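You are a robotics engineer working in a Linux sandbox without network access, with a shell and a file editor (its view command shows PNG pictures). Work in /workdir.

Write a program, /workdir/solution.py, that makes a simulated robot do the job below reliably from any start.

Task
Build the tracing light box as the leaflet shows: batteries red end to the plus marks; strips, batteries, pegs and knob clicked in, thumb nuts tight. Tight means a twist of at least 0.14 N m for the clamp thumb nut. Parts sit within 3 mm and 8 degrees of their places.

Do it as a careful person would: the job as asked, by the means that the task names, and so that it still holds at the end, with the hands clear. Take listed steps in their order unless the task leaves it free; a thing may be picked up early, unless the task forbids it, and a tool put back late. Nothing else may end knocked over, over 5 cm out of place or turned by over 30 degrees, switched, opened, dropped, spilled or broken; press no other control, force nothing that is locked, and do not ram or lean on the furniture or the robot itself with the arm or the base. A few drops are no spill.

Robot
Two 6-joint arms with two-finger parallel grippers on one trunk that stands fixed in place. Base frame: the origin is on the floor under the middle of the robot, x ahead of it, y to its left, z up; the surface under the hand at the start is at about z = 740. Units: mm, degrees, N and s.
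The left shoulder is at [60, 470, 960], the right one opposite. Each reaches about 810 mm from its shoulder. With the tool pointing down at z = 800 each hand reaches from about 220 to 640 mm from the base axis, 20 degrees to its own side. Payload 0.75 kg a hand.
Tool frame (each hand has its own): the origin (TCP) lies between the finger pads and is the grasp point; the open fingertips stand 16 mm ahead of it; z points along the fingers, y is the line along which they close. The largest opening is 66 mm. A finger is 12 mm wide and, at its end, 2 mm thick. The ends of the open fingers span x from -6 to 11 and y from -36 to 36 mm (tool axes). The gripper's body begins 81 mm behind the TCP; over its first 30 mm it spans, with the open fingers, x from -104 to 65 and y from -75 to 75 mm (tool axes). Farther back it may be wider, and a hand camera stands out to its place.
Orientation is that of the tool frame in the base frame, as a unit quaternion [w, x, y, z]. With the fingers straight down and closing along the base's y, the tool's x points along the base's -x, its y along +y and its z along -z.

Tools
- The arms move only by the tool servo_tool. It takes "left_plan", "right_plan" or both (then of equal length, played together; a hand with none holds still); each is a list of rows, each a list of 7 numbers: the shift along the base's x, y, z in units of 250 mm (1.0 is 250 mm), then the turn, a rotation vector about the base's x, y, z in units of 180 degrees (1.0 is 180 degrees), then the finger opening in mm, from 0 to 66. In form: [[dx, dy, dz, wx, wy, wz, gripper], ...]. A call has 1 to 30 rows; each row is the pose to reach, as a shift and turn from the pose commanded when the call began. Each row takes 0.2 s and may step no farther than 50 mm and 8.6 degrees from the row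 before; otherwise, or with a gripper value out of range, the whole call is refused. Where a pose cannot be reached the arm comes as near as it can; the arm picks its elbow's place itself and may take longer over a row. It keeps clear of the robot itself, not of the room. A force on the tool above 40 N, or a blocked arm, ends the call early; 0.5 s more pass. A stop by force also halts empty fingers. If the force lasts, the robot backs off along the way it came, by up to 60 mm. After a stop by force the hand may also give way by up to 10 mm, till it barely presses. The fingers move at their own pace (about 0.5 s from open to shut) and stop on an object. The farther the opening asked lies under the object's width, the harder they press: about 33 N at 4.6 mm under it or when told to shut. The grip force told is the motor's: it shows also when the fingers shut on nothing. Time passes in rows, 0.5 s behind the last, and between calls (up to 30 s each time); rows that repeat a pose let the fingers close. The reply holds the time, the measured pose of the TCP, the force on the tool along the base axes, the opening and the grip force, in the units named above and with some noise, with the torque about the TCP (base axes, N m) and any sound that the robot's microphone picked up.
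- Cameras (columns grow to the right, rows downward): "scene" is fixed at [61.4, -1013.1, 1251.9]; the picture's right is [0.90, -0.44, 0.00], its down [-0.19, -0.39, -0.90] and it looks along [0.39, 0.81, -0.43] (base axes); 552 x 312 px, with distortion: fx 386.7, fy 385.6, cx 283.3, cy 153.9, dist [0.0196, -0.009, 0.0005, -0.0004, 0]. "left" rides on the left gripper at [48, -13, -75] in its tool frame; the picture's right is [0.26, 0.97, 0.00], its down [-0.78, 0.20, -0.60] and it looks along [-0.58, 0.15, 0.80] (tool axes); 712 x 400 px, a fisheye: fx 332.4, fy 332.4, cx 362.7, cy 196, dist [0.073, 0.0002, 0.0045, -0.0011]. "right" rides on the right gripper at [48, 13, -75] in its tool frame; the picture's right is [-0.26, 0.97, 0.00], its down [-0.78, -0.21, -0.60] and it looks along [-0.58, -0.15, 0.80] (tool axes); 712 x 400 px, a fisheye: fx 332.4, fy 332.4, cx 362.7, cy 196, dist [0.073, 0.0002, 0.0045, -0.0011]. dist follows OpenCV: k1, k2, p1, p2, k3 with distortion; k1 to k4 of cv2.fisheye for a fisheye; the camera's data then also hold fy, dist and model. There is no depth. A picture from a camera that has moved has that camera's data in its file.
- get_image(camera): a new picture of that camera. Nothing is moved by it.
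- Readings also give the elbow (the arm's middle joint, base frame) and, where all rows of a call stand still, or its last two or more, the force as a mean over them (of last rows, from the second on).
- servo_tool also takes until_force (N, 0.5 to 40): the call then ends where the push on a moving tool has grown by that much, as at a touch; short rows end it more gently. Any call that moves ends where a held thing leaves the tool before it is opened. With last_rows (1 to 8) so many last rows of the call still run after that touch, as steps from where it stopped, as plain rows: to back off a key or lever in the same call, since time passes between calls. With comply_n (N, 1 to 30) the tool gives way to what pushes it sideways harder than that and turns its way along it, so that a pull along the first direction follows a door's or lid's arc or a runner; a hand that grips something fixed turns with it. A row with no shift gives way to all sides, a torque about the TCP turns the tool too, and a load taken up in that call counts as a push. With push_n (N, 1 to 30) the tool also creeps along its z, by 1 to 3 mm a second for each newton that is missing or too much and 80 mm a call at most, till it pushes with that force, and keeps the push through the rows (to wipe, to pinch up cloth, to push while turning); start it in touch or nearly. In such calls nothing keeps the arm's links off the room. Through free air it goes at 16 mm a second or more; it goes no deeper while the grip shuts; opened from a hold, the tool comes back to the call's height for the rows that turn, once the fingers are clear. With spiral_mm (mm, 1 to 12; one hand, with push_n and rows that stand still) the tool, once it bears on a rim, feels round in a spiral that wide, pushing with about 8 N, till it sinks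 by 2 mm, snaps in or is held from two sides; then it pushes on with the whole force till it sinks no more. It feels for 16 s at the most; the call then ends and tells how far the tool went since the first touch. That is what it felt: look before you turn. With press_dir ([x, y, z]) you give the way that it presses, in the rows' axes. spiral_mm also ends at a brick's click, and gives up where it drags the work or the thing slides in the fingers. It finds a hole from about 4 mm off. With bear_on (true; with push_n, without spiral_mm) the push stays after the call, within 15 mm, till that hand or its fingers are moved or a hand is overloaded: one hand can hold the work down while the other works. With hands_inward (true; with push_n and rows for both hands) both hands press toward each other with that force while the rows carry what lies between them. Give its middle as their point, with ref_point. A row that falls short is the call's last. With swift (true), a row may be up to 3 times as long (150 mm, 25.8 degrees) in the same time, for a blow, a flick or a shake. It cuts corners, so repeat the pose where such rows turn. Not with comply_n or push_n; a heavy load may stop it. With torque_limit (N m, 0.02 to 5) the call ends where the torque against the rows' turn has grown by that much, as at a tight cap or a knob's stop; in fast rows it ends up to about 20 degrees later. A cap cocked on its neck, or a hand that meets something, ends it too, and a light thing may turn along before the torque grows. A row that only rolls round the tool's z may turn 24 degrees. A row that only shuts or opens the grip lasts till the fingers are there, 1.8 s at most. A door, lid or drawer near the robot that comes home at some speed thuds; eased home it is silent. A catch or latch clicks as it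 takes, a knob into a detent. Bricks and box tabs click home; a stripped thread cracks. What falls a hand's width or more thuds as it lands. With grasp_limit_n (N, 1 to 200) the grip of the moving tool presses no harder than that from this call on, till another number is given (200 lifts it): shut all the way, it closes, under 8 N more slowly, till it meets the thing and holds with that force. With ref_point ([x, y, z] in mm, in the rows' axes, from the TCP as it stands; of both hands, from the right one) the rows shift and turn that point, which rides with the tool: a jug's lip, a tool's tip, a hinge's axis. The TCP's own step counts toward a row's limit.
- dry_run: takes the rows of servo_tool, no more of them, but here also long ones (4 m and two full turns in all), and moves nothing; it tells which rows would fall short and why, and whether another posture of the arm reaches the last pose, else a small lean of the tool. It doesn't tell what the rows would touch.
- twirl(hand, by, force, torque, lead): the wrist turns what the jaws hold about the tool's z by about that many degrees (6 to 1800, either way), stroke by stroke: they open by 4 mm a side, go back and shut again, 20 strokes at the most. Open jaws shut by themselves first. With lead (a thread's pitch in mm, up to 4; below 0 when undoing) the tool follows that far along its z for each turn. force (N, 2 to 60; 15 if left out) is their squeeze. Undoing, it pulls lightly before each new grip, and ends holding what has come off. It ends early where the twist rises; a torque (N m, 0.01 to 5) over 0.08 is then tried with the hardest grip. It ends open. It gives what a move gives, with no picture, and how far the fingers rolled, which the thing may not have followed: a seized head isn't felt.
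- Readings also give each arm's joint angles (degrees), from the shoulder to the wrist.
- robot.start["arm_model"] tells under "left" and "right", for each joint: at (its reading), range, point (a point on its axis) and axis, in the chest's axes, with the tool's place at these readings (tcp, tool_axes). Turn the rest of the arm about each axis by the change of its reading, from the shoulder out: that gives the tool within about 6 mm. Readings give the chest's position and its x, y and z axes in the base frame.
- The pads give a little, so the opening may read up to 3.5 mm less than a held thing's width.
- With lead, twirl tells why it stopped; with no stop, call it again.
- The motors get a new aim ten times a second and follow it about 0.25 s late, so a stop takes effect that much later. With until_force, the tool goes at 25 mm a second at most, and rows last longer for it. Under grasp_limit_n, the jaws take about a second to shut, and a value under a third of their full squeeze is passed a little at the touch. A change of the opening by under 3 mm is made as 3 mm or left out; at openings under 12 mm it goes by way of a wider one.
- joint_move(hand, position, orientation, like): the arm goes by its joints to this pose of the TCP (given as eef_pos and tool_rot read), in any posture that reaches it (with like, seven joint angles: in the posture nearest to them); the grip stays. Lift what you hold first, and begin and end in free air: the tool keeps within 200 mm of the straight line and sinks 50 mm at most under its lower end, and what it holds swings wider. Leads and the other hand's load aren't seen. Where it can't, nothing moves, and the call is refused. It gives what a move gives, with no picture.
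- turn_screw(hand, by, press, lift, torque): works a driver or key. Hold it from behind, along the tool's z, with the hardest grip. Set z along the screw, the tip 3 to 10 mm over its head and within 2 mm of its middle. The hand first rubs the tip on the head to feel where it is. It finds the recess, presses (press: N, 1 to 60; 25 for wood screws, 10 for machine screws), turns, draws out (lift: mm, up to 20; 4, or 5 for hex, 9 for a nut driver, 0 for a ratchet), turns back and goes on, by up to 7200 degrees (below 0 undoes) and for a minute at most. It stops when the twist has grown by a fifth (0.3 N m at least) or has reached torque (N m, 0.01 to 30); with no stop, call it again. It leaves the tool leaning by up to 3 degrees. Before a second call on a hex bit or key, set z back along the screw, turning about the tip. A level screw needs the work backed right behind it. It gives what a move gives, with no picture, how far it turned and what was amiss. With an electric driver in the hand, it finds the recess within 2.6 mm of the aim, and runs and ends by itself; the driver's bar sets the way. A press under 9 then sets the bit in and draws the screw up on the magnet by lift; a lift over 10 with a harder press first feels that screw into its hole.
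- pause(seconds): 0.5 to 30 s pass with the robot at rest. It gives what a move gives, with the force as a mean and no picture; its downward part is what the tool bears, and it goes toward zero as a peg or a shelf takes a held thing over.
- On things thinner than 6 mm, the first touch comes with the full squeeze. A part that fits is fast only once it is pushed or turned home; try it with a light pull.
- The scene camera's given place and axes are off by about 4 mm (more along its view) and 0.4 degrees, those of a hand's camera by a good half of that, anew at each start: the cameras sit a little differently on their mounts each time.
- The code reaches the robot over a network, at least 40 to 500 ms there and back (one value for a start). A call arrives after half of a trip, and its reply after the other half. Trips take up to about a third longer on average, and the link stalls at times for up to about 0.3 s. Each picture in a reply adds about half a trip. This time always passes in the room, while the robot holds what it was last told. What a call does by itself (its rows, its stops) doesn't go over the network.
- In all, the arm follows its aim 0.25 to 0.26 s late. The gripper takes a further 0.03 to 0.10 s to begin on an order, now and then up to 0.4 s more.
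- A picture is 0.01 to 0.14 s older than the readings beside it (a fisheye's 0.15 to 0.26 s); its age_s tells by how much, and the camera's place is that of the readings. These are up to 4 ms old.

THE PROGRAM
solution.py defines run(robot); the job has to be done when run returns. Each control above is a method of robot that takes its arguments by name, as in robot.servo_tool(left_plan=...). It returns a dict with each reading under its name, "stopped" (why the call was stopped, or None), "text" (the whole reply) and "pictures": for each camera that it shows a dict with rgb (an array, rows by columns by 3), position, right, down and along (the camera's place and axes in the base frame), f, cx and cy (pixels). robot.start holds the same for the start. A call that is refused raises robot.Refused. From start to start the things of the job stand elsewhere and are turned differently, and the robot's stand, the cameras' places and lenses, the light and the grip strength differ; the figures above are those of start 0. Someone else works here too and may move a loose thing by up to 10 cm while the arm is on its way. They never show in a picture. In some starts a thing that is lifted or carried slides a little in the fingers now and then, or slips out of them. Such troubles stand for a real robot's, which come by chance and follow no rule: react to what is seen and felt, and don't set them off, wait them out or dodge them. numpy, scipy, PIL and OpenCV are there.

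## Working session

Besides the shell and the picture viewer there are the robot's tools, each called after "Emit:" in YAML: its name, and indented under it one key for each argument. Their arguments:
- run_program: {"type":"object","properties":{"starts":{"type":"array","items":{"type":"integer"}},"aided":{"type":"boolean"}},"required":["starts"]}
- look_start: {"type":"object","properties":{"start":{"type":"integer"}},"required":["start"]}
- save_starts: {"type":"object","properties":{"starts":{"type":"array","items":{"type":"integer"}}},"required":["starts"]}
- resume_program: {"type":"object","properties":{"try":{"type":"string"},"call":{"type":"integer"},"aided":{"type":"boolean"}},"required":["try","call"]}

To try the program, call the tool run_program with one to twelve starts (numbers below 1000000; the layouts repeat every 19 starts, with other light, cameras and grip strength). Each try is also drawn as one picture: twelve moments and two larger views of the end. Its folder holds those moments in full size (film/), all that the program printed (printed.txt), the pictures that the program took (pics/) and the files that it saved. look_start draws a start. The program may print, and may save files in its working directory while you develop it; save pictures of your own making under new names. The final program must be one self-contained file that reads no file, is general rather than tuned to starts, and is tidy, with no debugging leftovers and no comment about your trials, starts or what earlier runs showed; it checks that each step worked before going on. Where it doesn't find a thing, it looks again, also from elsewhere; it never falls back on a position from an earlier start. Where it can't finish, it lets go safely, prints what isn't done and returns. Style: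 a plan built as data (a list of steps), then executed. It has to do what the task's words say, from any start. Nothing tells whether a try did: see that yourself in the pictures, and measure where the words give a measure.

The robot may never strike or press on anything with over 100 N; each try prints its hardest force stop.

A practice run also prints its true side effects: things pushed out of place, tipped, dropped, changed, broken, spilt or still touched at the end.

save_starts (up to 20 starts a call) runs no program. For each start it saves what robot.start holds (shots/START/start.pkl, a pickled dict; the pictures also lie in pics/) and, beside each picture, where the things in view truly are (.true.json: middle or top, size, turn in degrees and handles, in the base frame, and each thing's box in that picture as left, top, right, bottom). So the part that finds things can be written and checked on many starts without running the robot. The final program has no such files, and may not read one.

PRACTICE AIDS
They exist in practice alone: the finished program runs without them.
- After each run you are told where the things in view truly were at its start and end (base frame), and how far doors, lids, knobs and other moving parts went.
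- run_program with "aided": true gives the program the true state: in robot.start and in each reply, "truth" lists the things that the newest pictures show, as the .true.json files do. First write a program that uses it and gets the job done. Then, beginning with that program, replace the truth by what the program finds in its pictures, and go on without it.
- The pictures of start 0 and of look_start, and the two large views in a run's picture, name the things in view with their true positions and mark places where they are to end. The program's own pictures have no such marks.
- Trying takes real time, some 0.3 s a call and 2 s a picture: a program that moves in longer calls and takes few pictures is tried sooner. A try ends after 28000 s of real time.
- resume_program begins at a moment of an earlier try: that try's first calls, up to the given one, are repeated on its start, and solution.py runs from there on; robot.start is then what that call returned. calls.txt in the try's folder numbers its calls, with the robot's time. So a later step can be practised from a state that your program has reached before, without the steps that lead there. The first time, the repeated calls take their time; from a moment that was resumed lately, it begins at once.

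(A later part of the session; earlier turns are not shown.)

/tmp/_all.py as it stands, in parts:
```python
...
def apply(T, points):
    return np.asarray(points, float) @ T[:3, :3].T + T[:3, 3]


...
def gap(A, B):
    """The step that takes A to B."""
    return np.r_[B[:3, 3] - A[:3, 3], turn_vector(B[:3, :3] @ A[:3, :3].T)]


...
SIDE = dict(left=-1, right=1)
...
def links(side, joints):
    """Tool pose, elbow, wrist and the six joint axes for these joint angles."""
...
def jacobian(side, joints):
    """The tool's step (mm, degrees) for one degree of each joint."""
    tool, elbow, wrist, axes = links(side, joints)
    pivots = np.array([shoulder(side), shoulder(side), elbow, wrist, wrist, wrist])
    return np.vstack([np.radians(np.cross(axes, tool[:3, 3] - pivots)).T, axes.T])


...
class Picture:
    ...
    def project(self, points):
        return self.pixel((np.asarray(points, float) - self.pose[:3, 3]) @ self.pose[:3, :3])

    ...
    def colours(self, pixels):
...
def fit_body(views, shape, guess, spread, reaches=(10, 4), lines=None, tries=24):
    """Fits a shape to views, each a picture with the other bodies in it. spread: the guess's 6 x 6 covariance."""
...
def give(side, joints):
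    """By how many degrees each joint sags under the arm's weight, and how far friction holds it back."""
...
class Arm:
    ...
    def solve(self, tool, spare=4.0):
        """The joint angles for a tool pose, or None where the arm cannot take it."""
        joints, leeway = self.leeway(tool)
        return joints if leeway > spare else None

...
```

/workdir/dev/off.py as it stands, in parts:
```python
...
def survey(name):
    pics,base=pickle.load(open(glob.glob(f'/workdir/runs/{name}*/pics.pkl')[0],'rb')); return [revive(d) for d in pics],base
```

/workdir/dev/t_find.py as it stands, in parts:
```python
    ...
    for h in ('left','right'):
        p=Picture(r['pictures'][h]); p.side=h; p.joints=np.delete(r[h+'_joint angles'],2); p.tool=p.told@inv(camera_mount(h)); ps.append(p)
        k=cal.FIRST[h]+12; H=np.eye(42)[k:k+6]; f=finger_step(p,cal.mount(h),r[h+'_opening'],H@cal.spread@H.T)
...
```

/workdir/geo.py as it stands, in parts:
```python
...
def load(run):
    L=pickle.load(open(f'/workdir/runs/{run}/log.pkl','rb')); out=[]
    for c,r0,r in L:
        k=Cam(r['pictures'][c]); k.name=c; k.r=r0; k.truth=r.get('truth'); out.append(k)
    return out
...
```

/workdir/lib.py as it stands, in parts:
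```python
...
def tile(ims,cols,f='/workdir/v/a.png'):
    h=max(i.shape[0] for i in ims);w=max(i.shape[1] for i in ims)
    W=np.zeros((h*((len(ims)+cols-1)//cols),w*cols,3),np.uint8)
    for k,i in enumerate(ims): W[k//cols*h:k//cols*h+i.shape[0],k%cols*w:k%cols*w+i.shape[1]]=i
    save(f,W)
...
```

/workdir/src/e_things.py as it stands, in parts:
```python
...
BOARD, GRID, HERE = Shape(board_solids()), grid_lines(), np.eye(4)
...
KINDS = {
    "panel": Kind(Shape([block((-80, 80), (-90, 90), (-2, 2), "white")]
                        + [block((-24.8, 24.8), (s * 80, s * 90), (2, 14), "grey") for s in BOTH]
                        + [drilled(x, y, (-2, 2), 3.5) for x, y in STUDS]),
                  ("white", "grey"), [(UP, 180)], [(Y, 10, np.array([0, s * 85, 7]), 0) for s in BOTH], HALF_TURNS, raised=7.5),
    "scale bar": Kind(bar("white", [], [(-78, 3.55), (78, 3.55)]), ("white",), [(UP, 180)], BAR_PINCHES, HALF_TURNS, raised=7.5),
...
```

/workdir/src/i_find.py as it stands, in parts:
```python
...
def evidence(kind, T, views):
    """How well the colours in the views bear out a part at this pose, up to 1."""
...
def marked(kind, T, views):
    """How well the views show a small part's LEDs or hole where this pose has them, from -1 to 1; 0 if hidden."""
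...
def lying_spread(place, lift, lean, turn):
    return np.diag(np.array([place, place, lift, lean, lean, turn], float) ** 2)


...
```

```bash
cd /workdir && cat src/j_plan.py src/l_hands.py dev/harness.py dev/e5.py dev/sheet.py build.py
```

```text
# ----------------------------------------------------------------------------------------------
# Choosing how to hold a part
# ----------------------------------------------------------------------------------------------

DEPTHS = {7.0: 0.0, 5.5: 0.0, 4.0: 0.15, 2.5: 0.6, 1.0: 1.2, -0.5: 1.9, -2.0: 2.8}   # fingertips beyond the middle: cost
PLAYS = {6.5: 0.0, 3.5: 0.5}                                                            # room for each finger: cost
HOVER = 32.0


@cache
def grips(name):
    """All the ways of holding a kind of part: the tool's poses in its frame, the widths and the costs."""
    kind, found = KINDS[name], []
    for line, width, middle, cost in kind.pinches:
        for sign, turn in itertools.product((1,) if kind.round and line is X else BOTH,
                                            (0,) if kind.round and line is Z else np.arange(0, 360, 5)):
            z = rot(line, turn) @ np.roll(line, 1)
            axes = frame(z, np.cross(sign * line, z))
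            found += [(pose(middle - axes @ (TIP - depth * Z), axes), width, cost + extra) for depth, extra in DEPTHS.items()]
    return tuple(np.array(column) for column in zip(*found))


def twins(kind, T):
    return T @ np.array([pose(axes=axes) for axes in kind.twins])


def tilt_of(tools):
    return np.degrees(np.arccos(np.clip(-tools[..., 2, 2], -1, 1)))


def floor_room(tools, widths):
    """Roughly how far the hand stays above the bare mat and table."""
    tips = tools[..., :3, :3] @ TIP + tools[..., :3, 3]
    lowest_tip = tips[..., 2] - 4.8 * np.abs(tools[..., 2, 0]) - (widths / 2 + 2) * np.abs(tools[..., 2, 1])
    lowest_body = (tools[..., 2, :3] @ BODY_CORNERS.T).min(-1) + tools[..., 2, 3] - BODY_MARGIN
    return np.minimum(lowest_tip - level(tips), lowest_body - TABLE_LEVEL)


def ease(arm, tools, widths, spare=5):
    """How awkward these tool poses are for an arm; infinite where it cannot take them or the table is in the way."""
    cost = np.full(tools.shape[:-2], np.inf)
    near = tools[..., 2, 2] < -0.5
    tools = tools[near]
    joints, leeway = arm.leeway(tools)
    awkward = ((tilt_of(tools) / 38) ** 2 + (joints[:, 5] / 150) ** 2 + (joints[:, 3] / 100) ** 2
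               + 2.5 * ramp(leeway, 22, 5) ** 2 + 0.6 * ramp(joints[:, 4], 35, 10))
    cost[near] = np.where((leeway > spare) & (floor_room(tools, np.broadcast_to(widths, near.shape)[near]) > 0.4), awkward, np.inf)
    return cost


def cramped(room):
    return 0.16 * np.maximum(3.0 - room, 0) ** 2


def way_out(tool):
    """The steepest way up in which the open fingers slide off what lies between them."""
    return unit(Z - tool[2, 1] * tool[:3, 1])


def upper_finger(tool):
    """The way to the higher of the two fingers; it shrinks to nothing where they are level."""
    return tool[:3, 1] * np.clip(tool[2, 1] / 0.3, -1, 1)


class Site:
    """The choices of an arm for one part at some poses: costs by pose and grip, made truer on demand."""

    def __init__(self, arm, name, poses, others, chosen=slice(None), leaning=False, twists=(0,)):
        self.lying, self.twist = np.repeat(poses, len(twists), axis=0), np.tile(np.abs(twists), len(poses))
        poses = np.array([moved(T, np.r_[0, 0, 0, 0, 0, twist]) for T in poses for twist in twists]) if any(twists) else poses
        self.arm, self.shape, self.poses, self.others = arm, KINDS[name].shape, poses, others
        self.grips, self.widths, self.own_cost = (column[chosen] for column in grips(name))
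        self.leaning = np.broadcast_to(leaning, len(poses))
        self.cost = np.full((len(poses), len(self.grips)), np.inf)
        m, g = np.nonzero(poses[:, 2, :3] @ self.grips[:, :3, 2].T < -0.5)
        self.cost[m, g] = ease(arm, poses[m] @ self.grips[g], self.widths[g]) + self.twist[m] / 6
        self.jaws, self.scenes = np.zeros(self.cost.shape), {}

    def sift(self):
        """Strikes out at once the choices at which the ends of the fingers would meet something."""
        m, g = np.nonzero(np.isfinite(self.cost))
        if len(m):
            half = (self.widths[g] / 2 + min(PLAYS) + 0.15 * self.twist[m])[:, None, None] * Y
            ends, tools = finger_rings([0, 9, 27]).reshape(-1, 3) + half, self.poses[m] @ self.grips[g]
            points = np.concatenate([ends, ends * (1, -1, 1)], 1) @ tools[:, :3, :3].transpose(0, 2, 1) + tools[:, None, :3, 3]
            blocked = Scene(self.others).distance(points.reshape(-1, 3), 1).reshape(len(m), -1).min(1) < 0.4
            self.cost[m[blocked], g[blocked]] = np.inf
        return self

    def check(self, m, g):
        """Looks for room for the hand at one choice; tells whether that had been done before."""
        if self.jaws[m, g]:
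            return True
        if m not in self.scenes:
            self.scenes[m] = Scene(self.others + ([] if self.leaning[m] else [(self.shape, self.lying[m])]))
        scene, tool, best = self.scenes[m], self.poses[m] @ self.grips[g], (np.inf, OPEN)
        for play, extra in PLAYS.items():
            jaws = self.widths[g] + 2 * play + 0.3 * self.twist[m]
            opened = shifted(tool, play * upper_finger(tool)) if self.leaning[m] else tool
            room = hand_room(scene, opened, jaws, 4)
            if room > 0.4 and hand_room(scene, shifted(opened, 12 * way_out(tool)), jaws, 4) > 0.4:
                best = min(best, (extra + cramped(room), jaws))
            if best[0] < 0.5:
                break
        self.cost[m, g] += best[0]
        self.jaws[m, g] = best[1]
        return False

    def varied(self, count):
        """The best grips that have room here, no two of them much alike, with their costs."""
        found, left = [], np.zeros(len(self.widths))
        for _ in range(900):
            total = self.own_cost + self.cost.min(0) + left
            g = total.argmin()
            if np.isinf(total[g]) or len(found) == count:
                break
            if self.check(self.cost[:, g].argmin(), g):
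                found.append((g, total[g]))
                same = np.einsum("gij,ij->g", self.grips[:, :3, :3], self.grips[g, :3, :3]) > 2.985
                left[same & (np.linalg.norm(self.grips[:, :3, 3] - self.grips[g, :3, 3], axis=1) < 12)] = np.inf
        return np.array([g for g, _ in found], int), np.array([cost for _, cost in found])


@dataclass
class Move:
    """One arm takes a part with one grip and brings it to a pose."""
    cost: float
    arm: Arm
    grip: np.ndarray     # the tool in the part's frame
    width: float
    start: np.ndarray
    end: np.ndarray
    jaws: tuple          # the openings at the start and at the end
    choice: int          # which of the poses offered the end is


def cheapest(start, end):
    """The best move from one site to another, or None."""
    for _ in range(500):
        total = start.own_cost + start.cost.min(0) + end.cost.min(0)
        g = total.argmin()
        if np.isinf(total[g]):
            break
        m, n = start.cost[:, g].argmin(), end.cost[:, g].argmin()
        if start.check(m, g) and end.check(n, g):
            return Move(total[g], start.arm, start.grips[g], start.widths[g], start.poses[m], end.poses[n],
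                        (start.jaws[m, g], end.jaws[n, g]), n)
    return None


def direct_move(arms, thing, target, others):
    """The best way of taking a part straight to its place, or None."""
    moves = [cheapest(*(Site(arm, thing.name, twins(thing.kind, T), others).sift() for T in (thing.pose, target))) for arm in arms]
    return min(filter(None, moves), key=lambda move: move.cost, default=None)


def set_down(kind, place, axes):
    """The pose of a part with these axes that touches the mat at a place."""
    return pose(np.r_[place[:2], -(kind.shape.skin @ axes[2]).min()], axes)


@cache
def leans(name, rest):
    """The turns from a way of lying out of which a part falls back into it, each with a cost."""
    kind, found = KINDS[name], [(np.eye(3), 0.0)]
    axes = kind.rests[rest][0]
    for line in (X, -X, Y, -Y):
        heights = np.array([set_down(kind, X, rot(line, a) @ axes)[2, 3] for a in range(60)])
        tipping = int(np.argmax(np.diff(heights[::2], append=-1) < 0)) * 2
        if heights.max() - heights[0] > 1 and heights[tipping] - heights[0] < 6:
            found += [(rot(line, a), 0.4 + a / 30) for a in {min(tipping - 4, 40), min(tipping - 12, 30), min(tipping - 22, 18)} if a > 8]
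    return found


def free_spots(others):
    """Places on the mat with room about them, spread all over it."""
    places = np.array([(x, y, 3.0) for x in np.arange(MAT_X[0] + 25, MAT_X[1] - 20, 8) for y in np.arange(MAT_Y[0] + 25, MAT_Y[1] - 20, 8)])
    room = Scene(others).distance(places, 45)
    found = []
    while room.max() > 16:
        found.append(places[room.argmax()])
        room[np.linalg.norm(places - found[-1], axis=1) < 45] = 0
    return found


def resting_places(arms, thing, target, others):
    """Ways of laying a part on the mat: which rest, the pose, and what it costs to go on from there."""
    kind, standing = thing.kind, [(FITTINGS, HERE)] + [body for body in others if body[0] not in (BOARD, TABLE)]
    scene, found = Scene(standing), []
    for spot, (rest, (axes, period)) in itertools.product(free_spots(standing), enumerate(kind.rests)):
        for turn in np.arange(0, max(period, 1), 20):
            T = set_down(kind, spot, rot(Z, turn) @ axes)
            outline = apply(T, kind.shape.skin[::3])
            room = scene.distance(outline, 20).min() if kind.shape.size > 20 else scene.distance(T[None, :3, 3], 40)[0] - kind.shape.size
            if room > 7 and (level(outline + 0.2 * (outline - spot)) == 0).all():
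                found.append((rest, T, 1.5 * ramp(room, 20, 7)))
    rests, poses, cost_of_room = (np.array(column) for column in zip(*found))
    middle = np.mean([apply(arm.calibration.base_pose(), shoulder(arm.side)) for arm in arms], axis=0) + 280 * X
    onward = 25 + 12 * (poses[:, 2, 2] < -0.7) + 6 * (rests > 0) + np.linalg.norm((poses[:, :3, 3] - middle)[:, :2], axis=1) / 40
    for arm, rest in itertools.product(arms, set(rests)):
        site, own = Site(arm, thing.name, twins(kind, target), others).sift(), rests == rest
        tools = twins(kind, set_down(kind, X, kind.rests[rest][0]))[:, None] @ site.grips
        lying_cost = np.where(floor_room(tools, site.widths + 8) > 0.4, (tilt_of(tools) / 38) ** 2, np.inf)
        site.cost += lying_cost.min(0)
        for g, cost in zip(*site.varied(8)):
            for twin in twins(kind, HERE)[np.isfinite(lying_cost[:, g])]:
                there = ease(arm, poses[own] @ (twin @ site.grips[g]), site.widths[g] + 8, 9)
                onward[own] = np.minimum(onward[own], there + cost - lying_cost[:, g].min())
    return rests, poses, cost_of_room + onward


def detour(arms, thing, target, others):
    """The best move that lays a part down where it can be taken better, and how it will then lie; or None."""
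    kind, options = thing.kind, []
    rests, lying, onward = resting_places(arms, thing, target, others)
    for arm in arms:
        start, twists = twins(kind, thing.pose), (0, -15, 15, -30, 30) if kind.shape.size < 30 else (0, -12, 12)
        chosen = Site(arm, thing.name, start, others, twists=twists).sift().varied(22)[0]
        if not len(chosen):
            continue
        far = np.linalg.norm(lying[:, :3, 3] - apply(arm.calibration.base_pose(), shoulder(arm.side)), axis=1)
        rank = onward + np.maximum(far - 560, 0) / 25
        offers = []
        for k in np.concatenate([order[rests[order] == rest][:50] for order in [rank.argsort()] for rest in set(rests)]):
            about = lying[k, :3, :3] @ kind.rests[rests[k]][0].T
            for lean, cost in leans(thing.name, rests[k]):
                T = set_down(kind, lying[k, :3, 3], about @ lean @ kind.rests[rests[k]][0])
                offers += [(k, twin, cost) for twin in twins(kind, T)[::3 if kind.round else 1]]
        which, poses, costs = (np.array(column) for column in zip(*offers))
        end = Site(arm, thing.name, poses, others, chosen, costs > 0)
        end.cost += (costs + onward[which])[:, None]
        move = cheapest(Site(arm, thing.name, start, others, chosen, twists=twists).sift(), end)
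        if move:
            options.append((move, lying[which[move.choice]]))
    return min(options, key=lambda option: option[0].cost, default=None)
# ----------------------------------------------------------------------------------------------
# Taking, carrying and putting down
# ----------------------------------------------------------------------------------------------

def turned_spread(axes, deviations):
    """The covariance of a step whose deviations are given along these axes."""
    both = np.kron(np.eye(2), axes[:3, :3])
    return both @ np.diag(np.square(deviations)) @ both.T


class Hands(Bench):

    def refit(self, thing, picture):
        """Fits a lying part afresh in a close picture; tells whether it is there."""
        views, kind = [(picture, [(BOARD, HERE)] + self.bodies(thing))], thing.kind
        flat = on_flat_ground(kind, thing.pose)
        spread = lying_spread(2.5, 0.6 if flat else 2.5, 1.5 if flat else 5, 3 if kind.shape.size > 20 else 8)
        fit = fit_body(views, kind.shape, thing.pose, spread, (16, 7, 3), None, 40)
        thing.worth = worth_of(kind, fit, views)
        if thing.worth > 0.85:
            thing.pose = fit.pose
        return thing.worth > 0.85

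    def refit_held(self, arm, picture, deviations=(1.5, 0.3, 1.5, 0.4, 3, 0.6)):
        """Fits the part in the hand afresh; gives the fit's match."""
        tool = picture.pose @ inv(self.calibration.mount(arm.side))
        views = [(picture, [(BOARD, HERE)] + self.bodies(arm.held))]
        fit = fit_body(views, arm.held.shape, tool @ arm.hold, turned_spread(tool, deviations), (14, 6, 3), None, 40)
        if fit.match > 0.3:
            arm.hold = inv(tool) @ fit.pose
        return fit.match

    def reach_for(self, arm, tool, jaws=None):
        joints = arm.solve(tool, 0)
        if joints is None:
            raise Trouble("a place is out of reach")
        self.travel(arm, joints, jaws)

    def relocate(self, thing, picture, within=45.0):
        """Looks for a part near where it was, however it may lie now; tells whether it is there."""
        allowed = self.free_cells() & (np.linalg.norm(MAP - thing.pose[:2, 3], axis=2) < within)
        found = search({thing.name: 1}, [picture], [(BOARD, HERE)] + self.bodies(thing), HEIGHTS, allowed)
        if found:
            thing.pose, thing.worth = found[0].pose, found[0].worth
        return bool(found)

    def take(self, thing, move):
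        arm, aim = move.arm, inv(thing.pose) @ move.start @ move.grip
        self.make_way(arm)
        tool = thing.pose @ aim
        self.reach_for(arm, shifted(tool, HOVER * way_out(tool)), OPEN)
        if not self.refit(thing, self.look(arm)):
            raise Trouble(f"the {thing.name} is not where it was")
        tool = thing.pose @ aim
        arm.glide(shifted(tool, 12 * way_out(tool)), 10, move.jaws[0])
        arm.glide(tool, 6)
        arm.home_in(tool, 1.3, 1)
        arm.set_jaws(0)
        if not move.width - 4.5 < arm.opening < move.width + 2:
            raise Trouble(f"the fingers missed the {thing.name}")
        arm.held, arm.hold = thing, inv(arm.tool) @ tool @ inv(move.grip)
        arm.hold[1, 3] = inv(move.grip)[1, 3]
        arm.glide(shifted(arm.tool, 25 * Z), 10)

    def let_go(self, arm, jaws):
        arm.held.pose, arm.held = arm.tool @ arm.hold, None
        arm.set_jaws(jaws)

    def lay(self, move, lying):
        """Lays the held part down on the mat, so that it comes to lie as planned."""
        arm, thing = move.arm, move.arm.held
        tool = move.end @ inv(arm.hold)
        self.reach_for(arm, shifted(tool, 20 * Z))
        self.refit_held(arm, self.look(arm))
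        tool = move.end @ inv(arm.hold)
        arm.glide(shifted(tool, -0.8 * Z), 6)
        arm.held = None
        opened = shifted(tool, (move.jaws[1] - move.width) / 2 * upper_finger(tool))
        arm.glide(opened, 6, move.jaws[1])
        if askew(thing.kind, move.end) > 5:
            arm.glide(shifted(opened, 16 * unit(-tool[:3, 2] * (1, 1, 0.3))), 4)
        arm.glide(shifted(arm.tool, 14 * way_out(tool)), 8)
        arm.glide(shifted(arm.tool, 25 * Z), 12, OPEN)
        thing.pose = lying
        if not self.relocate(thing, self.look(arm)):
            raise Trouble(f"the {thing.name} is not where it was laid")

    def fetch(self, thing, target):
        """Takes a part so that it can be brought to its place, laying it down on the way if need be."""
        for _ in range(5):
            others = self.surroundings(thing)
            move = direct_move(self.arms.values(), thing, target, others)
            if move:
                self.take(thing, move)
                return move
            option = detour(self.arms.values(), thing, target, others)
            if option is None:
                break
            self.take(thing, option[0])
            self.lay(*option)
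        raise Trouble(f"the {thing.name} cannot be taken")
import pickle,os,time as _time,traceback
class Rec:
    def __init__(s,robot):
        s.r=robot; s.start=robot.start; s.Refused=robot.Refused; s.log=[('start',{},robot.start)]; s.quiet=False
    def __getattr__(s,n):
        f=getattr(s.r,n)
        def g(**k):
            t0=_time.time(); r=f(**k); r['real']=_time.time()-t0; s.log.append((n,k,r))
            t=[l for l in r['text'].split('\n') if not l.startswith(('left_','right_','chest','time','truth','left joints allow','right joints allow'))]
            if t and n!='get_image' and not s.quiet: print('   #%d'%(len(s.log)-1),r.get('time'),n,t)
            return r
        return g
    def save(s): pickle.dump(s.log,open('log.pkl','wb'))
np.set_printoptions(precision=1,suppress=True,linewidth=170)
def tilted(az,t): return rot(Z,az)@rot(Y,-t)@DOWN
def tip_at(p,R): return pose(np.array(p,float)-R@TIP,R)
def outward(arm,p): return heading(np.array(p)[:2]-apply(arm.calibration.base_pose(),shoulder(arm.side))[:2])
def go(arm,T,up=0):
    q=arm.solve(T)
    if q is None: print('no reach',T[:3,3]); return False
    c=[]
    if up:
        for A in (arm.tool,T):
            for back in (0,15,30,50,80):
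                v=arm.solve(shifted(A,np.r_[-back*unit(np.r_[np.cos(np.radians(outward(arm,A[:3,3]))),np.sin(np.radians(outward(arm,A[:3,3])))]),max(0,up-A[2,3])]))
                if v is not None: c.append(v); break
    arm.follow(arm.sweep(c+[q])); return True
def said(arm): return ' '.join(l for l in arm.reply['text'].split('\n') if not l.startswith(('left_','right_','chest','time','truth','left joints allow','right joints allow','stops so far')))[:150]
def where(arm,target):
    g=gap(target,arm.tool@arm.hold); return f'{g[:3]} {g[3:]} F{arm.wrench[:3].round()} o{arm.opening} t{arm.reply["time"]:.0f} {said(arm)}'
def ncalls(robot): return robot.offset+sum(n not in('get_image','start') for n,k,r in robot.log)
def keep(b,tag='',extra=None):
    n=ncalls(b.robot)
    pickle.dump(dict(cal=b.calibration.__dict__,things=[t.__dict__ for t in b.things],leaflet=b.leaflet,extra=extra,arms={s:dict(command=a.command,lag=a.lag,jaws=a.jaws,hold=a.hold,held=None if a.held is None else b.things.index(a.held)) for s,a in b.arms.items()}),open(f'ck{n}.pkl','wb')); print('CK',n,tag)
def restore(b,run,n):
    import glob
    d=pickle.load(open(glob.glob(f'/workdir/runs/{run}*/ck{n}.pkl')[0],'rb')); b.calibration.__dict__.update(d['cal']); b.things=[Thing(**t) for t in d['things']]; b.leaflet=d['leaflet']; b.robot.offset=n
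    for s,a in b.arms.items():
        a.__dict__.update(d['arms'][s]); a.held=None if a.held is None else b.things[a.held]
    return d['extra']
PICS=[];SENT=[]
def instrument():
    look=Bench.look; send=Arm.send
    def l(s,arm): p=look(s,arm); PICS.append(p); p.time=arm.reply['time']; return p
    def sd(s,aims,jaws=None,**o):
        q0=s.exact_joints(); r=send(s,aims,jaws,**o); SENT.append(dict(side=s.side,t=s.reply['time'],q0=q0,aim=aims[-1],q=s.exact_joints(),w=s.wrench,ok=r,n=len(aims),lag=s.lag.copy())); return r
    Bench.look=l; Arm.send=sd
    rf=Hands.refit; rh=Hands.refit_held; rl=Hands.relocate
    def f1(s,t,p,*a,**k): o=rf(s,t,p,*a,**k); p.held=(t.name,t.pose); p.note='refit %.2f'%t.worth; return o
    def f2(s,arm,p,*a,**k): o=rh(s,arm,p,*a,**k); p.held=(arm.held.name,p.pose@inv(s.calibration.mount(arm.side))@arm.hold); p.note='held %.2f'%o; return o
    def f3(s,t,p,*a,**k): o=rl(s,t,p,*a,**k); p.held=(t.name,t.pose); p.note='reloc %d %.2f'%(o,t.worth); return o
    Hands.refit,Hands.refit_held,Hands.relocate=f1,f2,f3
def dump(b):
    for p in PICS: p.image=p.paints=None
    pickle.dump(([p.__dict__ for p in PICS],b.calibration.base_pose()),open('pics.pkl','wb')); pickle.dump(SENT,open('sent.pkl','wb'))
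Rec.offset=0
def run(robot):
    robot=Rec(robot); instrument(); b=Hands(robot); L,R=b.arms['left'],b.arms['right']; robot.quiet=True
    try:
        pics=b.find_board()
        for a in(L,R): a.anchor()
        pics+=b.survey(); b.leaflet=find_leaflet(pics); b.take_stock(pics); print(' '.join('%s%.1f'%(t.name[:3],t.worth) for t in b.things),R.reply['time']); keep(b)
        jobs=[('strip',pose((0,-58,16.6)),9,(6,11,16)),('strip',pose((0,58,16.6)),9,(6,11,16)),('knob',pose((-59,-135,25)),11,(6,11,16)),('panel',pose((0,0,31.6)),18,()),('scale bar',pose((-70,0,37.6)),14,()),('peg bar',pose((70,0,37.6)),14,()),
              ('round peg',pose((70,0,47.6)),7,(3,6,11,16)),('flat peg',pose((70,-40,47.6)),7,(3,6,11,16))]
        for name,target,entry,forces in jobs:
            t=min((t for t in b.things if t.name==name and not t.built_in),key=lambda t:norm(t.pose[:3,3]))
            try: m=b.fetch(t,target)
            except Trouble as e:
                print(e,t.worth)
                for a in(L,R):
                    if a.tool[2,3]<100: a.held=None; a.set_jaws(40); a.glide(shifted(a.tool,30*Z))
                continue
            a=m.arm; print(name,a.side,'worth %.2f'%t.worth,'tilt %.0f'%tilt_of(m.end@m.grip),'hold err',gap(inv(m.grip),a.hold)[:3],'o',a.opening,a.reply['time'])
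            b.reach_for(a,shifted(m.end,(entry+10)*Z)@inv(a.hold)); h0=a.hold; p=b.look(a); mt=b.refit_held(a,p,*([(1.5,.3,1.5,3,3,.6)] if name=='panel' else []))
            print(' fit %.2f %.2f'%(mt,p.match),gap(h0,a.hold))
            tool=m.end@inv(a.hold); a.glide(shifted(tool,(entry+1.5)*Z),6); print(' entry',where(a,m.end))
            a.glide(shifted(tool,-1.5*Z),4); print(' down',where(a,m.end))
            q=a.exact_joints()
            for F in forces:
                a.send([a.aim(q)+a.bend(q,-F*Z,at=m.end[:3,3])]*3); print('  F',F,where(a,m.end))
            if forces: a.send([a.aim(a.exact_joints())]*3)
            b.let_go(a,m.jaws[1]); t.pose=m.end; t.built_in=True; a.glide(shifted(a.tool,30*way_out(a.tool))); ok=b.refit(t,b.look(a)); print(' after',ok,'%.2f'%t.worth,gap(m.end,t.pose)); t.pose=m.end; keep(b)
    finally: dump(b)
from off import *
from zoom import *
import sys
ps,base=survey(sys.argv[1]); ims=[]; lo,hi=(float(a) for a in sys.argv[2:4]) if len(sys.argv)>2 else (0,1e9)
for i,p in enumerate(ps):
    if hasattr(p,'held') and lo<=p.time<=hi:
        n,T=p.held; im=wire(p,[(KINDS[n].shape,T),(BOARD,HERE)],1,(130,0,590,290),[0]); im=cv2.resize(im,None,fx=.72,fy=.72,interpolation=cv2.INTER_AREA); cv2.putText(im,f'{i} t{p.time:.0f} {p.note}',(3,200),0,.45,(0,255,255),1); ims.append(im)
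tile(ims[-30:],5)
import glob,sys
def source(upto='z'):
    return '\n\n'.join(open(f).read().rstrip()+'\n' for f in sorted(glob.glob('/workdir/src/*.py')) if f.split('/')[-1][0]<=upto)
if __name__=='__main__':
    s=source()
    for f in sys.argv[1:]: s+='\n\n'+open(f).read()
    open('/workdir/solution.py','w').write(s)
    compile(s,'solution.py','exec')
```

```bash
cd /workdir && cat runs/012_start0/printed.txt | cut -c1-200 | head -80; cat dev/off.py zoom.py lib.py py; ls runs/012_start0
```

```text
pan1.3 sca1.4 peg1.3 bat1.2 bat1.2 bat1.2 bat1.2 str1.5 str1.5 str1.4 str1.3 str1.3 nut1.4 nut1.4 nut1.4 nut1.1 fla1.2 rou1.1 fla1.0 kno0.8 44.1
CK 14 
strip right worth 1.52 tilt 10 hold err [ 1.1  0.  -0. ] o 10.8 69.8
 fit 0.44 0.67 [ 0.6 -0.1  0.4 -0.  -0.6  0.2]
 entry [-1.1 -0.9  9.8] [-0.2  0.3 -0.2] F[-10.  -8.   1.] o10.8 t76 
 down [0.2 0.2 1.2] [ 0.  -0.1  0. ] F[-1. -1.  3.] o10.8 t78 
  F 6 [-0.1  0.1  1.1] [ 0.  -0.1  0. ] F[ 8.  6. 11.] o10.8 t79 
  F 11 [-0.2 -0.2  0.3] [ 0.1 -0.3  0. ] F[ 2.  1. 16.] o10.8 t80 heard: snap
  F 16 [-0.5 -0.4 -0.2] [ 0.2 -0.2  0. ] F[11.  9. 26.] o10.8 t82 
 after True 1.40 [-0.3 -0.4  1.  -4.8  0.7  0. ]
CK 29 
strip right worth 1.54 tilt 25 hold err [-1.1  0.  -0.9] o 10.8 101.3
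 fit 0.55 0.64 [ 0.2 -0.  -0.5  0.2 -1.3  0.3]
 entry [ 1.3 -1.5 10.1] [ 0.1 -0.  -0.1] F[ 5.  6. -0.] o10.8 t115 
 down [0.4 0.8 1.4] [ 0.1 -0.3  0.2] F[-6. -8.  2.] o10.8 t117 
  F 6 [-0.1  0.6  1.3] [ 0.1 -0.1  0.2] F[ 2.  3. 10.] o10.8 t118 
  F 11 [-0.1  0.4  1.2] [ 0.1 -0.  -0.1] F[ 1. -1. 21.] o10.8 t119 
  F 16 [-1.  -0.1  0.5] [ 0.1  0.2 -0.2] F[12. 16. 26.] o10.8 t121 
 after True 1.44 [ 0.1  1.2  1.9 12.9 -0.5  0.2]
CK 45 
the knob is not where it was 0.8107122192212515
panel left worth 1.14 tilt 20 hold err [-0.5  0.  -0.4] o 9.4 161.0
 fit 0.56 0.35 [ 0.2 -0.   0.7 -0.4 -0.8  0.4]
 entry [-0.2  0.3 15.5] [-0.1  0.  -0.2] F[  9. -12.  -2.] o9.4 t167 
 down [-0.3 -0.3 -1.1] [ 0.3 -0.2 -0.2] F[ 1. -1. -0.] o9.4 t170 
 after True 1.34 [-0.3 -0.2 -0.5 -0.   0.3 -0. ]
CK 61 
the fingers missed the scale bar 1.3948768012178818
peg bar right worth 1.36 tilt 30 hold err [-0.1  0.  -0.1] o 19.1 210.3
 fit 0.74 0.39 [-0.7  0.5  0.3 -0.5 -0.2 -0.1]
 entry [ 0.8 -1.7 14.1] [-0.3 -0.2  0.2] F[ 8.  4. -2.] o19.1 t217 
 down [ 5.   2.2 13.5] [ 1.  -1.  -0.2] F[-2. -2.  7.] o19.1 t219 
 after False 0.13 [0. 0. 0. 0. 0. 0.]
CK 79 
the round peg is not where it was 0.8291342381807896
the flat peg is not where it was 0.5158200996940163
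from lib import *
from types import SimpleNamespace as NS
def startbench(s):
    r=pickle.load(open(f'/workdir/shots/{s}/start.pkl','rb')); b=Bench(NS(start=r)); return b,b.find_board()
import glob
def survey(name):
    pics,base=pickle.load(open(glob.glob(f'/workdir/runs/{name}*/pics.pkl')[0],'rb')); return [revive(d) for d in pics],base
from lib import *
def zoom(p,P,size=30,n=240,up=Z,text='',bodies=None,ticks=True):
    P=np.array(P,float); eye=p.pose[:3,3]; d=unit(P-eye); r=unit(np.cross(d,up if abs(d@up)<.985 else X)); u=np.cross(r,d)
    g=(np.arange(n)-n/2+.5)/n*size; Q=P+g[None,:,None]*r-g[:,None,None]*u
    uv=p.project(Q).astype(np.float32); im=cv2.remap(p.rgb,uv[...,0],uv[...,1],cv2.INTER_LANCZOS4)
    if bodies:
        sc=Scene(bodies)
        for s,T in bodies:
            so,uu,t=s.edges(apply(inv(T),eye)); W=apply(T,s.points(so,uu)); W=W[np.linalg.norm(np.cross(W-P,d),axis=1)<size]
            if not len(W): continue
            W=W[sc.cast(eye,unit(W-eye))[0]>np.linalg.norm(W-eye,axis=1)-.6]-eye; W=W*(norm(P-eye)/(W@d))[:,None]
            for a,b in zip(W@r,-W@u):
                if max(abs(a),abs(b))<size/2-.3: cv2.circle(im,(int(a/size*n+n/2),int(b/size*n+n/2)),1 if n>=300 else 0,(255,0,255),-1)
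    if ticks:
        for k in range(-int(size/10),int(size/10)+1):
            x=int(n/2+k*5*n/size); cv2.line(im,(x,n-4),(x,n),(0,0,255)); cv2.line(im,(0,x),(4,x),(0,0,255))
    cv2.putText(im,f'{text} el{np.degrees(np.arcsin(-d[2])):.0f} az{heading(d):.0f}',(3,12),0,.4,(255,0,0),1)
    return im
def nearest(pics,P,k):
    P=np.array(P,float); c=[(norm(p.pose[:3,3]-P),i) for i,p in pics.items() if p.shows(p.project(P+5*np.r_[np.eye(3),-np.eye(3)])).all()]
    return [i for _,i in sorted(c)[:k]]
def ortho(ps,z=6,xs=(-300,300),ys=(-660,520),k=.8):
    G=np.dstack([*np.meshgrid(np.arange(xs[1],xs[0],-1/k),np.arange(ys[1],ys[0],-1/k),indexing='ij')]); G=np.dstack([G,level(G)+z])
    best=np.zeros(G.shape[:2]); im=np.zeros(G.shape,np.uint8)
    for p in ps:
        px=p.project(G); r=G-p.pose[:3,3]; w=p.shows(px)*(-unit(r)[...,2])/np.linalg.norm(r,axis=2); m=w>best; best[m]=w[m]
        im[m]=p.colours(px).clip(0,255)[m]
    return im
import sys; sys.path.insert(0,'/workdir')
import build,pickle,time
open('/tmp/_all.py','w').write(build.source())
exec(compile(build.source(),'/tmp/_all.py','exec'))
np.set_printoptions(precision=2,suppress=True,linewidth=170)
def save(f,im): cv2.imwrite(f,np.ascontiguousarray(im[...,::-1]))
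def tile(ims,cols,f='/workdir/v/a.png'):
    h=max(i.shape[0] for i in ims);w=max(i.shape[1] for i in ims)
    W=np.zeros((h*((len(ims)+cols-1)//cols),w*cols,3),np.uint8)
    for k,i in enumerate(ims): W[k//cols*h:k//cols*h+i.shape[0],k%cols*w:k%cols*w+i.shape[1]]=i
    save(f,W)
def wire(pic,bodies,k=2,crop=None,which=None,text=None,col=(255,0,255)):
    im=cv2.resize(pic.rgb,None,fx=k,fy=k,interpolation=cv2.INTER_CUBIC); sc=Scene(bodies); eye=pic.pose[:3,3]
    for n,(s,T) in enumerate(bodies):
        if which is not None and n not in which: continue
        so,u,t=s.edges(apply(inv(T),eye)); P=apply(T,s.points(so,u)); px=pic.project(P); ok=pic.shows(px); P=P[ok];px=px[ok]
        if not len(P): continue
        ok=sc.cast(eye,unit(P-eye))[0]>np.linalg.norm(P-eye,axis=1)-.6
        q=np.round((px[ok]+.5)*k-.5).astype(int); im[q[:,1],q[:,0]]=col
        if k>=3: im[q[:,1]+1,q[:,0]]=col; im[q[:,1],q[:,0]+1]=col
    if crop is not None: im=im[max(0,int(crop[1]*k)):int(crop[3]*k),max(0,int(crop[0]*k)):int(crop[2]*k)].copy()
    if text: cv2.putText(im,text,(3,12),0,.45,(255,0,0),1)
    return im
def oldpic(c):
    p=Picture(dict(rgb=c.rgb,f=c.f[0],fy=c.f[1],cx=c.c[0],cy=c.c[1],dist=c.k,right=c.R0[:,0],down=c.R0[:,1],along=c.R0[:,2],position=c.t0))
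    p.pose=pose(c.t+[0,10,0],c.R); p.hand=c.name; p.r=c.r
    return p
def revive(d):
    p=Picture.__new__(Picture); p.__dict__.update(d); p.paints=None; p.image=cv2.GaussianBlur(p.rgb.astype(np.float32),(0,0),0.7); return p
#!/bin/sh
PYTHONPATH=$PYTHONPATH:/workdir:/workdir/dev exec python "$@"
calls.txt
ck14.pkl
ck29.pkl
ck45.pkl
ck61.pkl
ck79.pkl
film
film.png
pics
pics.pkl
printed.txt
sent.pkl
solution.py
```

View /workdir/v/a.png

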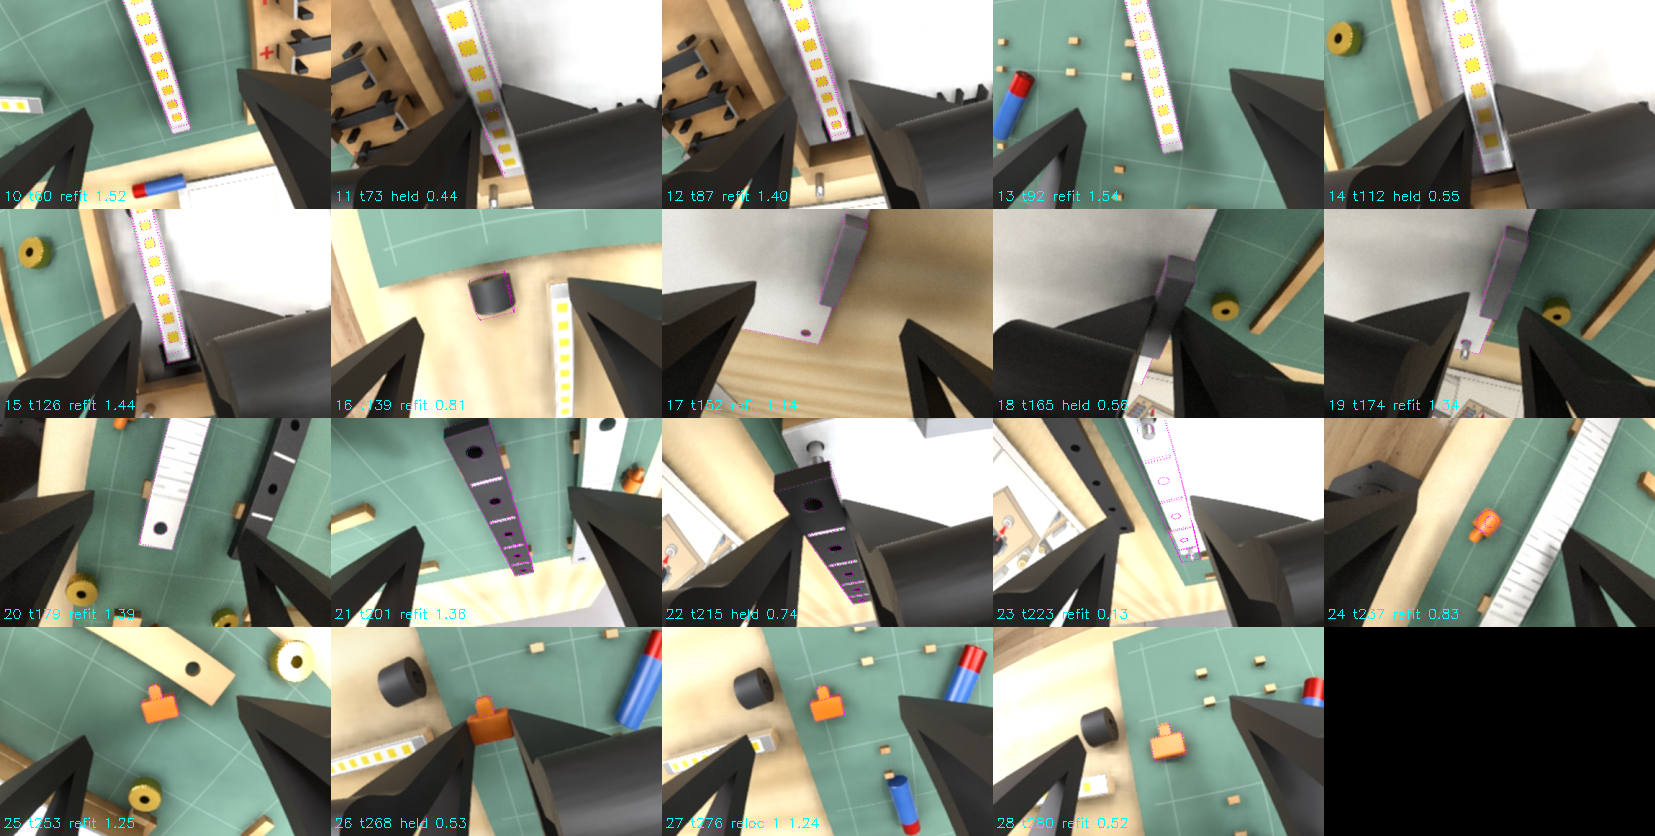

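View /workdir/start0/pics/000_scene.png

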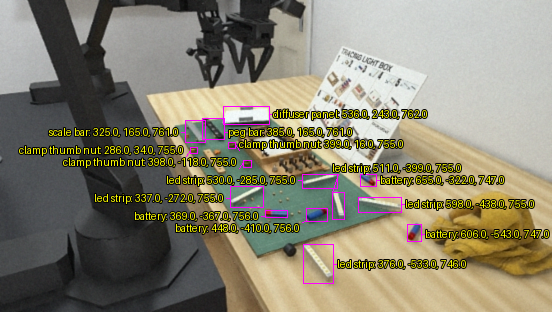

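```bash
cd /workdir && sed -n 58,72p runs/012_start0/calls.txt | cut -c1-420; cat > /tmp/a.py <<'E'
from off import *
S=pickle.load(open('/workdir/runs/012_start0/sent.pkl','rb'))
for s in S:
    if 174<s['t']<195: print(s['side'],s['t'],s['ok'],s['n'],s['q'],s['aim']-s['q'],s['w'])
ps,base=survey('012')
for i in (16,24,25,27,28):
    p=ps[i]; n,T=p.held; k=KINDS[n]; v=[(p,[(BOARD,HERE)])]
    fit=fit_body(v,k.shape,T,lying_spread(2.5,.6,1.5,8),(16,7,3),None,40)
    print(i,n,T[:3,3],T[:3,2],'ev',evidence(k,T,v),evidence(k,fit.pose,v),fit.match,marked(k,fit.pose,v),gap(T,fit.pose),p.match)
E
./py /tmp/a.py; ls runs/012_start0/film
```

```text
58 122.1 s servo_tool
59 123.4 s servo_tool
60 125.7 s servo_tool
61 125.8 s get_image
62 133.8 s servo_tool
63 139.1 s servo_tool
64 139.3 s get_image
65 140.8 s servo_tool
66 143.2 s servo_tool
67 147.6 s servo_tool
68 151.5 s servo_tool
69 151.7 s get_image
70 154.0 s servo_tool
71 156.1 s servo_tool
72 157.6 s servo_tool
left 179.2 True 14 [ 61.24  34.23  90.9  -13.3   57.9  -17.9 ] [ 0.07 -0.81 -0.42  0.02 -0.01 -0.06] [-1.8   3.7   0.3  -0.1   0.05  0.1 ]
left 181.8 True 7 [ 61.48  38.03  89.95 -14.8   55.7  -16.  ] [ 0.05 -0.72 -0.68 -0.28 -0.27  0.21] [-3.7   5.9  -0.3  -0.12 -0.02  0.02]
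left 183.9 True 7 [ 61.22  39.89  89.48 -15.3   54.3  -15.5 ] [-0.09 -1.05 -0.42 -0.02 -0.24 -0.09] [-1.8   2.5  -0.6  -0.04 -0.08  0.02]
left 185.2 True 2 [ 61.37  39.88  89.53 -15.1   54.2  -15.5 ] [-0.25 -1.04 -0.47 -0.22 -0.14 -0.09] [-0.9  -0.3   2.5   0.14  0.25  0.05]
left 186.7 True 2 [ 61.24  39.84  89.45 -15.2   53.9  -15.6 ] [-0.11 -1.   -0.39 -0.12  0.16  0.01] [ 1.1  -0.4   0.2   0.08  0.04  0.06]
left 188.9 True 8 [ 61.37  36.62  89.04 -14.6   57.4  -16.8 ] [ 0.03 -1.64 -0.45 -0.15  0.17  0.11] [ 1.2  -2.5  -3.9  -0.07 -0.09  0.02]
left 194.5 True 16 [  8.87 -14.63 119.02   0.7   73.    10.9 ] [-0.05 -0.7  -0.38  0.06  0.02  0.14] [ 1.2  -1.3  -0.7   0.06 -0.11 -0.11]
16 knob [-162.67 -426.97    0.93] [-1.   -0.08 -0.01] ev 0.6875734591831002 0.6883660130718955 0.3338660923858189 -0.2987189563609382 [ 0.47 -0.75  0.17  0.03 -0.4   1.08] 0.7102679828377748
24 round peg [-209.99  206.58    5.93] [-0. -0. -1.] ev 0.6376078431372549 0.6406517690875233 0.36571652027789453 0.0 [-0.36  0.09  0.03 -0.14 -0.22  0.  ] 0.7383945278664661
25 flat peg [-157.9    54.44    3.82] [0.67 0.74 0.01] ev 0.9564331210191083 0.9541151650533635 0.5185134473079327 0.0 [ 0.07  0.03 -0.19 -0.04 -0.66 -0.02] 0.7091856050099367
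27 flat peg [-139.75 -386.15    3.35] [ 1.   -0.    0.01] ev 0.9519079939668175 0.9543061840120665 0.5087045836522285 0.0 [-0.02  0.01 -0.02 -0.61 -0.23 -0.8 ] 0.6917889424571313
28 flat peg [-139.75 -386.15    3.35] [ 1.   -0.    0.01] ev 0.3528452885856537 0.3498825988075481 0.27901876539693565 0.0 [-0.62  0.01 -0.03  0.03  0.31  0.59] 0.6984189045330352
00_0s.png
01_25s.png
02_38s.png
03_66s.png
04_85s.png
05_108s.png
06_122s.png
07_151s.png
08_179s.png
09_215s.png
10_247s.png
11_284s.png
```

```bash
cd /workdir && cat dev/id1.py | head -40; cat > /tmp/a.py <<'E'
from off import *
S=pickle.load(open('/workdir/runs/012_start0/sent.pkl','rb'))
# residual of the resting model: q - (aim + sag) against direction
for side in SIDE:
  for j in range(6):
    rows=[]
    for s in S:
        if s['side']!=side or s['n']<5 or not s['ok']: continue
        sag,band=give(side,s['q']); d=s['q'][j]-s['q0'][j]
        if abs(d)>0.3: rows.append((np.sign(d), (s['q'][j]-s['aim'][j]-sag[j])+0.3*np.sign(d)*band[j]*0, band[j], abs(d)))
    r=np.array(rows); e=r[:,1]-0.3*r[:,0]*r[:,2]*(-1)
    print(side,j,len(r),'err+ %.2f±%.2f err- %.2f±%.2f band %.2f'%(e[r[:,0]>0].mean(),e[r[:,0]>0].std(),e[r[:,0]<0].mean(),e[r[:,0]<0].std(),r[:,2].mean()))
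ps,base=survey('012')
for i in (25,27,28):
    p=ps[i]; n,T=p.held; print(p.colours(p.project(apply(T,np.array([[0,0,0],[0,4,0],[0,-4,2]])))), p.colours(p.project(T[:3,3]+np.array([[0,30,-3]]))))
E
./py /tmp/a.py
```

```text
import pickle
def quat(T):
    q=Rotation.from_matrix(T[:3,:3]).as_quat(); return [float(v) for v in np.roll(q,1)]
def read(r,h): return pose(r[h+'_eef_pos'],Rotation.from_quat(np.roll(r[h+'_tool_rot'],-1)).as_matrix())
def run(robot):
    log=[]
    for h,T in (('right',pose((450,-250,880),rot(Z,20)@DOWN)),('right',pose((560,-60,860),rot(Z,20)@rot(Y,-25)@DOWN)),('right',pose((330,-450,860),rot(Z,-40)@DOWN)),('left',pose((480,250,900),rot(Z,-10)@DOWN))):
        if h=='left': robot.joint_move(hand='right',position=[340,-308,1000],orientation=quat(pose(axes=DOWN)))
        else:
            if not log: robot.joint_move(hand='left',position=[300,350,1000],orientation=quat(pose(axes=DOWN)))
        q0=postures(h,T)[0]
        r=robot.joint_move(hand=h,position=[float(v) for v in T[:3,3]],orientation=quat(T),like=[float(v) for v in np.insert(q0,2,0)])
        cmd=T; log.append((h,'jm',q0,r))
        def go(qs,tag):
            nonlocal cmd
            rows=[[float(v) for v in np.r_[gap(cmd,links(h,q)[0])/([250]*3+[180]*3),66]] for q in qs]
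            r=robot.servo_tool(**{h+'_plan':rows}); cmd=links(h,qs[-1])[0]; log.append((h,tag,qs[-1],r))
        sg=np.array([1,1,-1,1,1,1])
        for a in list(np.arange(.25,2.1,.25))+list(np.arange(1.75,-2.1,-.25))+list(np.arange(-1.75,.1,.25)):
            go([q0+a*sg],'step')
        for k in range(3): log.append((h,'pause',q0,robot.pause(seconds=3)))
        go([q0+a*sg for a in np.repeat([1.2,-1,.8,-.6,.4,-.2,0],2)],'dither')
        go([q0+a*sg for a in np.repeat([-1.2,1,-.8,.6,-.4,.2,0],2)],'dither')
    pickle.dump(log,open('log.pkl','wb'))
    print(r['text'])
left 0 12 err+ 0.05±0.09 err- -0.09±0.14 band 0.31
left 1 21 err+ 0.07±0.21 err- -0.02±0.30 band 0.70
left 2 18 err+ 0.05±0.22 err- -0.13±0.41 band 0.39
left 3 20 err+ 0.07±0.14 err- -0.15±0.17 band 0.16
left 4 21 err+ 0.03±0.31 err- 0.10±0.30 band 0.14
left 5 20 err+ -0.09±0.15 err- 0.01±0.17 band 0.15
right 0 22 err+ 0.07±0.12 err- -0.07±0.11 band 0.31
right 1 44 err+ -0.07±0.25 err- -0.09±0.22 band 0.70
right 2 34 err+ -0.01±0.17 err- -0.01±0.35 band 0.38
right 3 33 err+ 0.05±0.18 err- -0.12±0.10 band 0.17
right 4 45 err+ 0.14±0.18 err- 0.05±0.22 band 0.14
right 5 34 err+ 0.02±0.15 err- -0.09±0.12 band 0.15
[[254.29 157.18  64.82]
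 [254.62 156.61  62.24]
 [254.89 155.57  61.73]] [[132.33 175.61 158.77]]
[[254.61 147.4   41.75]
 [254.95 149.54  44.39]
 [254.4  143.49  39.27]] [[137.12 180.38 161.44]]
[[254.83 209.24 136.24]
 [254.98 210.91 140.16]
 [254.92 205.32 129.81]] [[143.88 187.08 167.23]]
```

```bash
cd /workdir && cat > /tmp/a.py <<'E'
from lib import *
import matplotlib; matplotlib.use('Agg'); import matplotlib.pyplot as plt
log=pickle.load(open('/workdir/runs/007_start0/log.pkl','rb'))
def q_of(h,r):
    j=np.delete(np.array(r[h+'_joint angles'],float),2); sl=jacobian(h,j)[:3,:3]; miss=np.array(r[h+'_eef_pos'])-links(h,j)[0][:3,3]
    return j+np.r_[np.linalg.solve(sl.T@sl+4*np.eye(3),sl.T@miss),0,0,0]
segs=[];
for e in log:
    if e[1]=='jm': segs.append([])
    segs[-1].append(e)
fig,ax=plt.subplots(4,6,figsize=(15,9))
for i,s in enumerate(segs):
    h=s[0][0]; q0=s[0][2]; A=np.array([e[2]-q0 for e in s]); Q=np.array([q_of(h,e[3])-q0 for e in s]); tags=[e[1] for e in s]
    for j in range(6):
        st=[k for k,t in enumerate(tags) if t in('jm','step')]; ax[i,j].plot(A[st,j],Q[st,j]-A[st,j],'.-')
        for t,c in(('pause','r'),('dither','g')):
            k=[k for k,u in enumerate(tags) if u==t]; ax[i,j].plot(A[k,j],Q[k,j]-A[k,j],c+'o')
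        ax[i,j].grid()
plt.tight_layout(); plt.savefig('v/a.png',dpi=80)
E
./py /tmp/a.py 2>&1 | tail -3
```

```text
    import matplotlib; matplotlib.use('Agg'); import matplotlib.pyplot as plt
    ^^^^^^^^^^^^^^^^^
ModuleNotFoundError: No module named 'matplotlib'
```

```bash
cd /workdir && cat >> lib.py <<'E'
def plot(series,w=260,h=200,title=''):
    im=np.full((h,w,3),255,np.uint8); P=np.vstack([np.c_[x,y] for x,y,*_ in series]); lo,hi=P.min(0),P.max(0); hi=hi+1e-6
    f=lambda x,y:np.c_[10+(np.array(x)-lo[0])/(hi[0]-lo[0])*(w-20),h-14-(np.array(y)-lo[1])/(hi[1]-lo[1])*(h-30)].astype(np.int32)
    if lo[1]<0<hi[1]: y=int(f([0],[0])[0,1]); cv2.line(im,(0,y),(w,y),(200,200,200))
    for x,y,c,line in series:
        p=f(x,y)
        if line: cv2.polylines(im,[p],False,c,1,cv2.LINE_AA)
        for q in p: cv2.circle(im,tuple(map(int,q)),2,c,-1)
    cv2.putText(im,f'{title} y {lo[1]:.2f}..{hi[1]:.2f}',(3,11),0,.38,(0,0,0)); cv2.putText(im,f'x {lo[0]:.2f}..{hi[0]:.2f}',(3,h-2),0,.38,(0,0,0)); return im
E
cat > /tmp/a.py <<'E'
from lib import *
log=pickle.load(open('/workdir/runs/007_start0/log.pkl','rb'))
def q_of(h,r):
    j=np.delete(np.array(r[h+'_joint angles'],float),2); sl=jacobian(h,j)[:3,:3]; miss=np.array(r[h+'_eef_pos'])-links(h,j)[0][:3,3]
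    return j+np.r_[np.linalg.solve(sl.T@sl+4*np.eye(3),sl.T@miss),0,0,0]
segs=[];ims=[]
for e in log:
    if e[1]=='jm': segs.append([])
    segs[-1].append(e)
for i,s in enumerate(segs):
    h=s[0][0]; q0=s[0][2]; A=np.array([e[2]-q0 for e in s]); Q=np.array([q_of(h,e[3])-q0 for e in s]); tags=[e[1] for e in s]
    for j in range(5):
        ser=[]
        for t,c in((('jm','step'),(0,0,255)),(('pause',),(255,0,0)),(('dither',),(0,160,0))):
            k=[k for k,u in enumerate(tags) if u in t]; ser.append((A[k,j],Q[k,j]-A[k,j],c,len(k)>5))
        ims.append(plot(ser,title=f'{h[0]}{i} j{j}'))
tile(ims,5)
E
./py /tmp/a.py 2>&1 | tail -3
```

```text
(no output)
```

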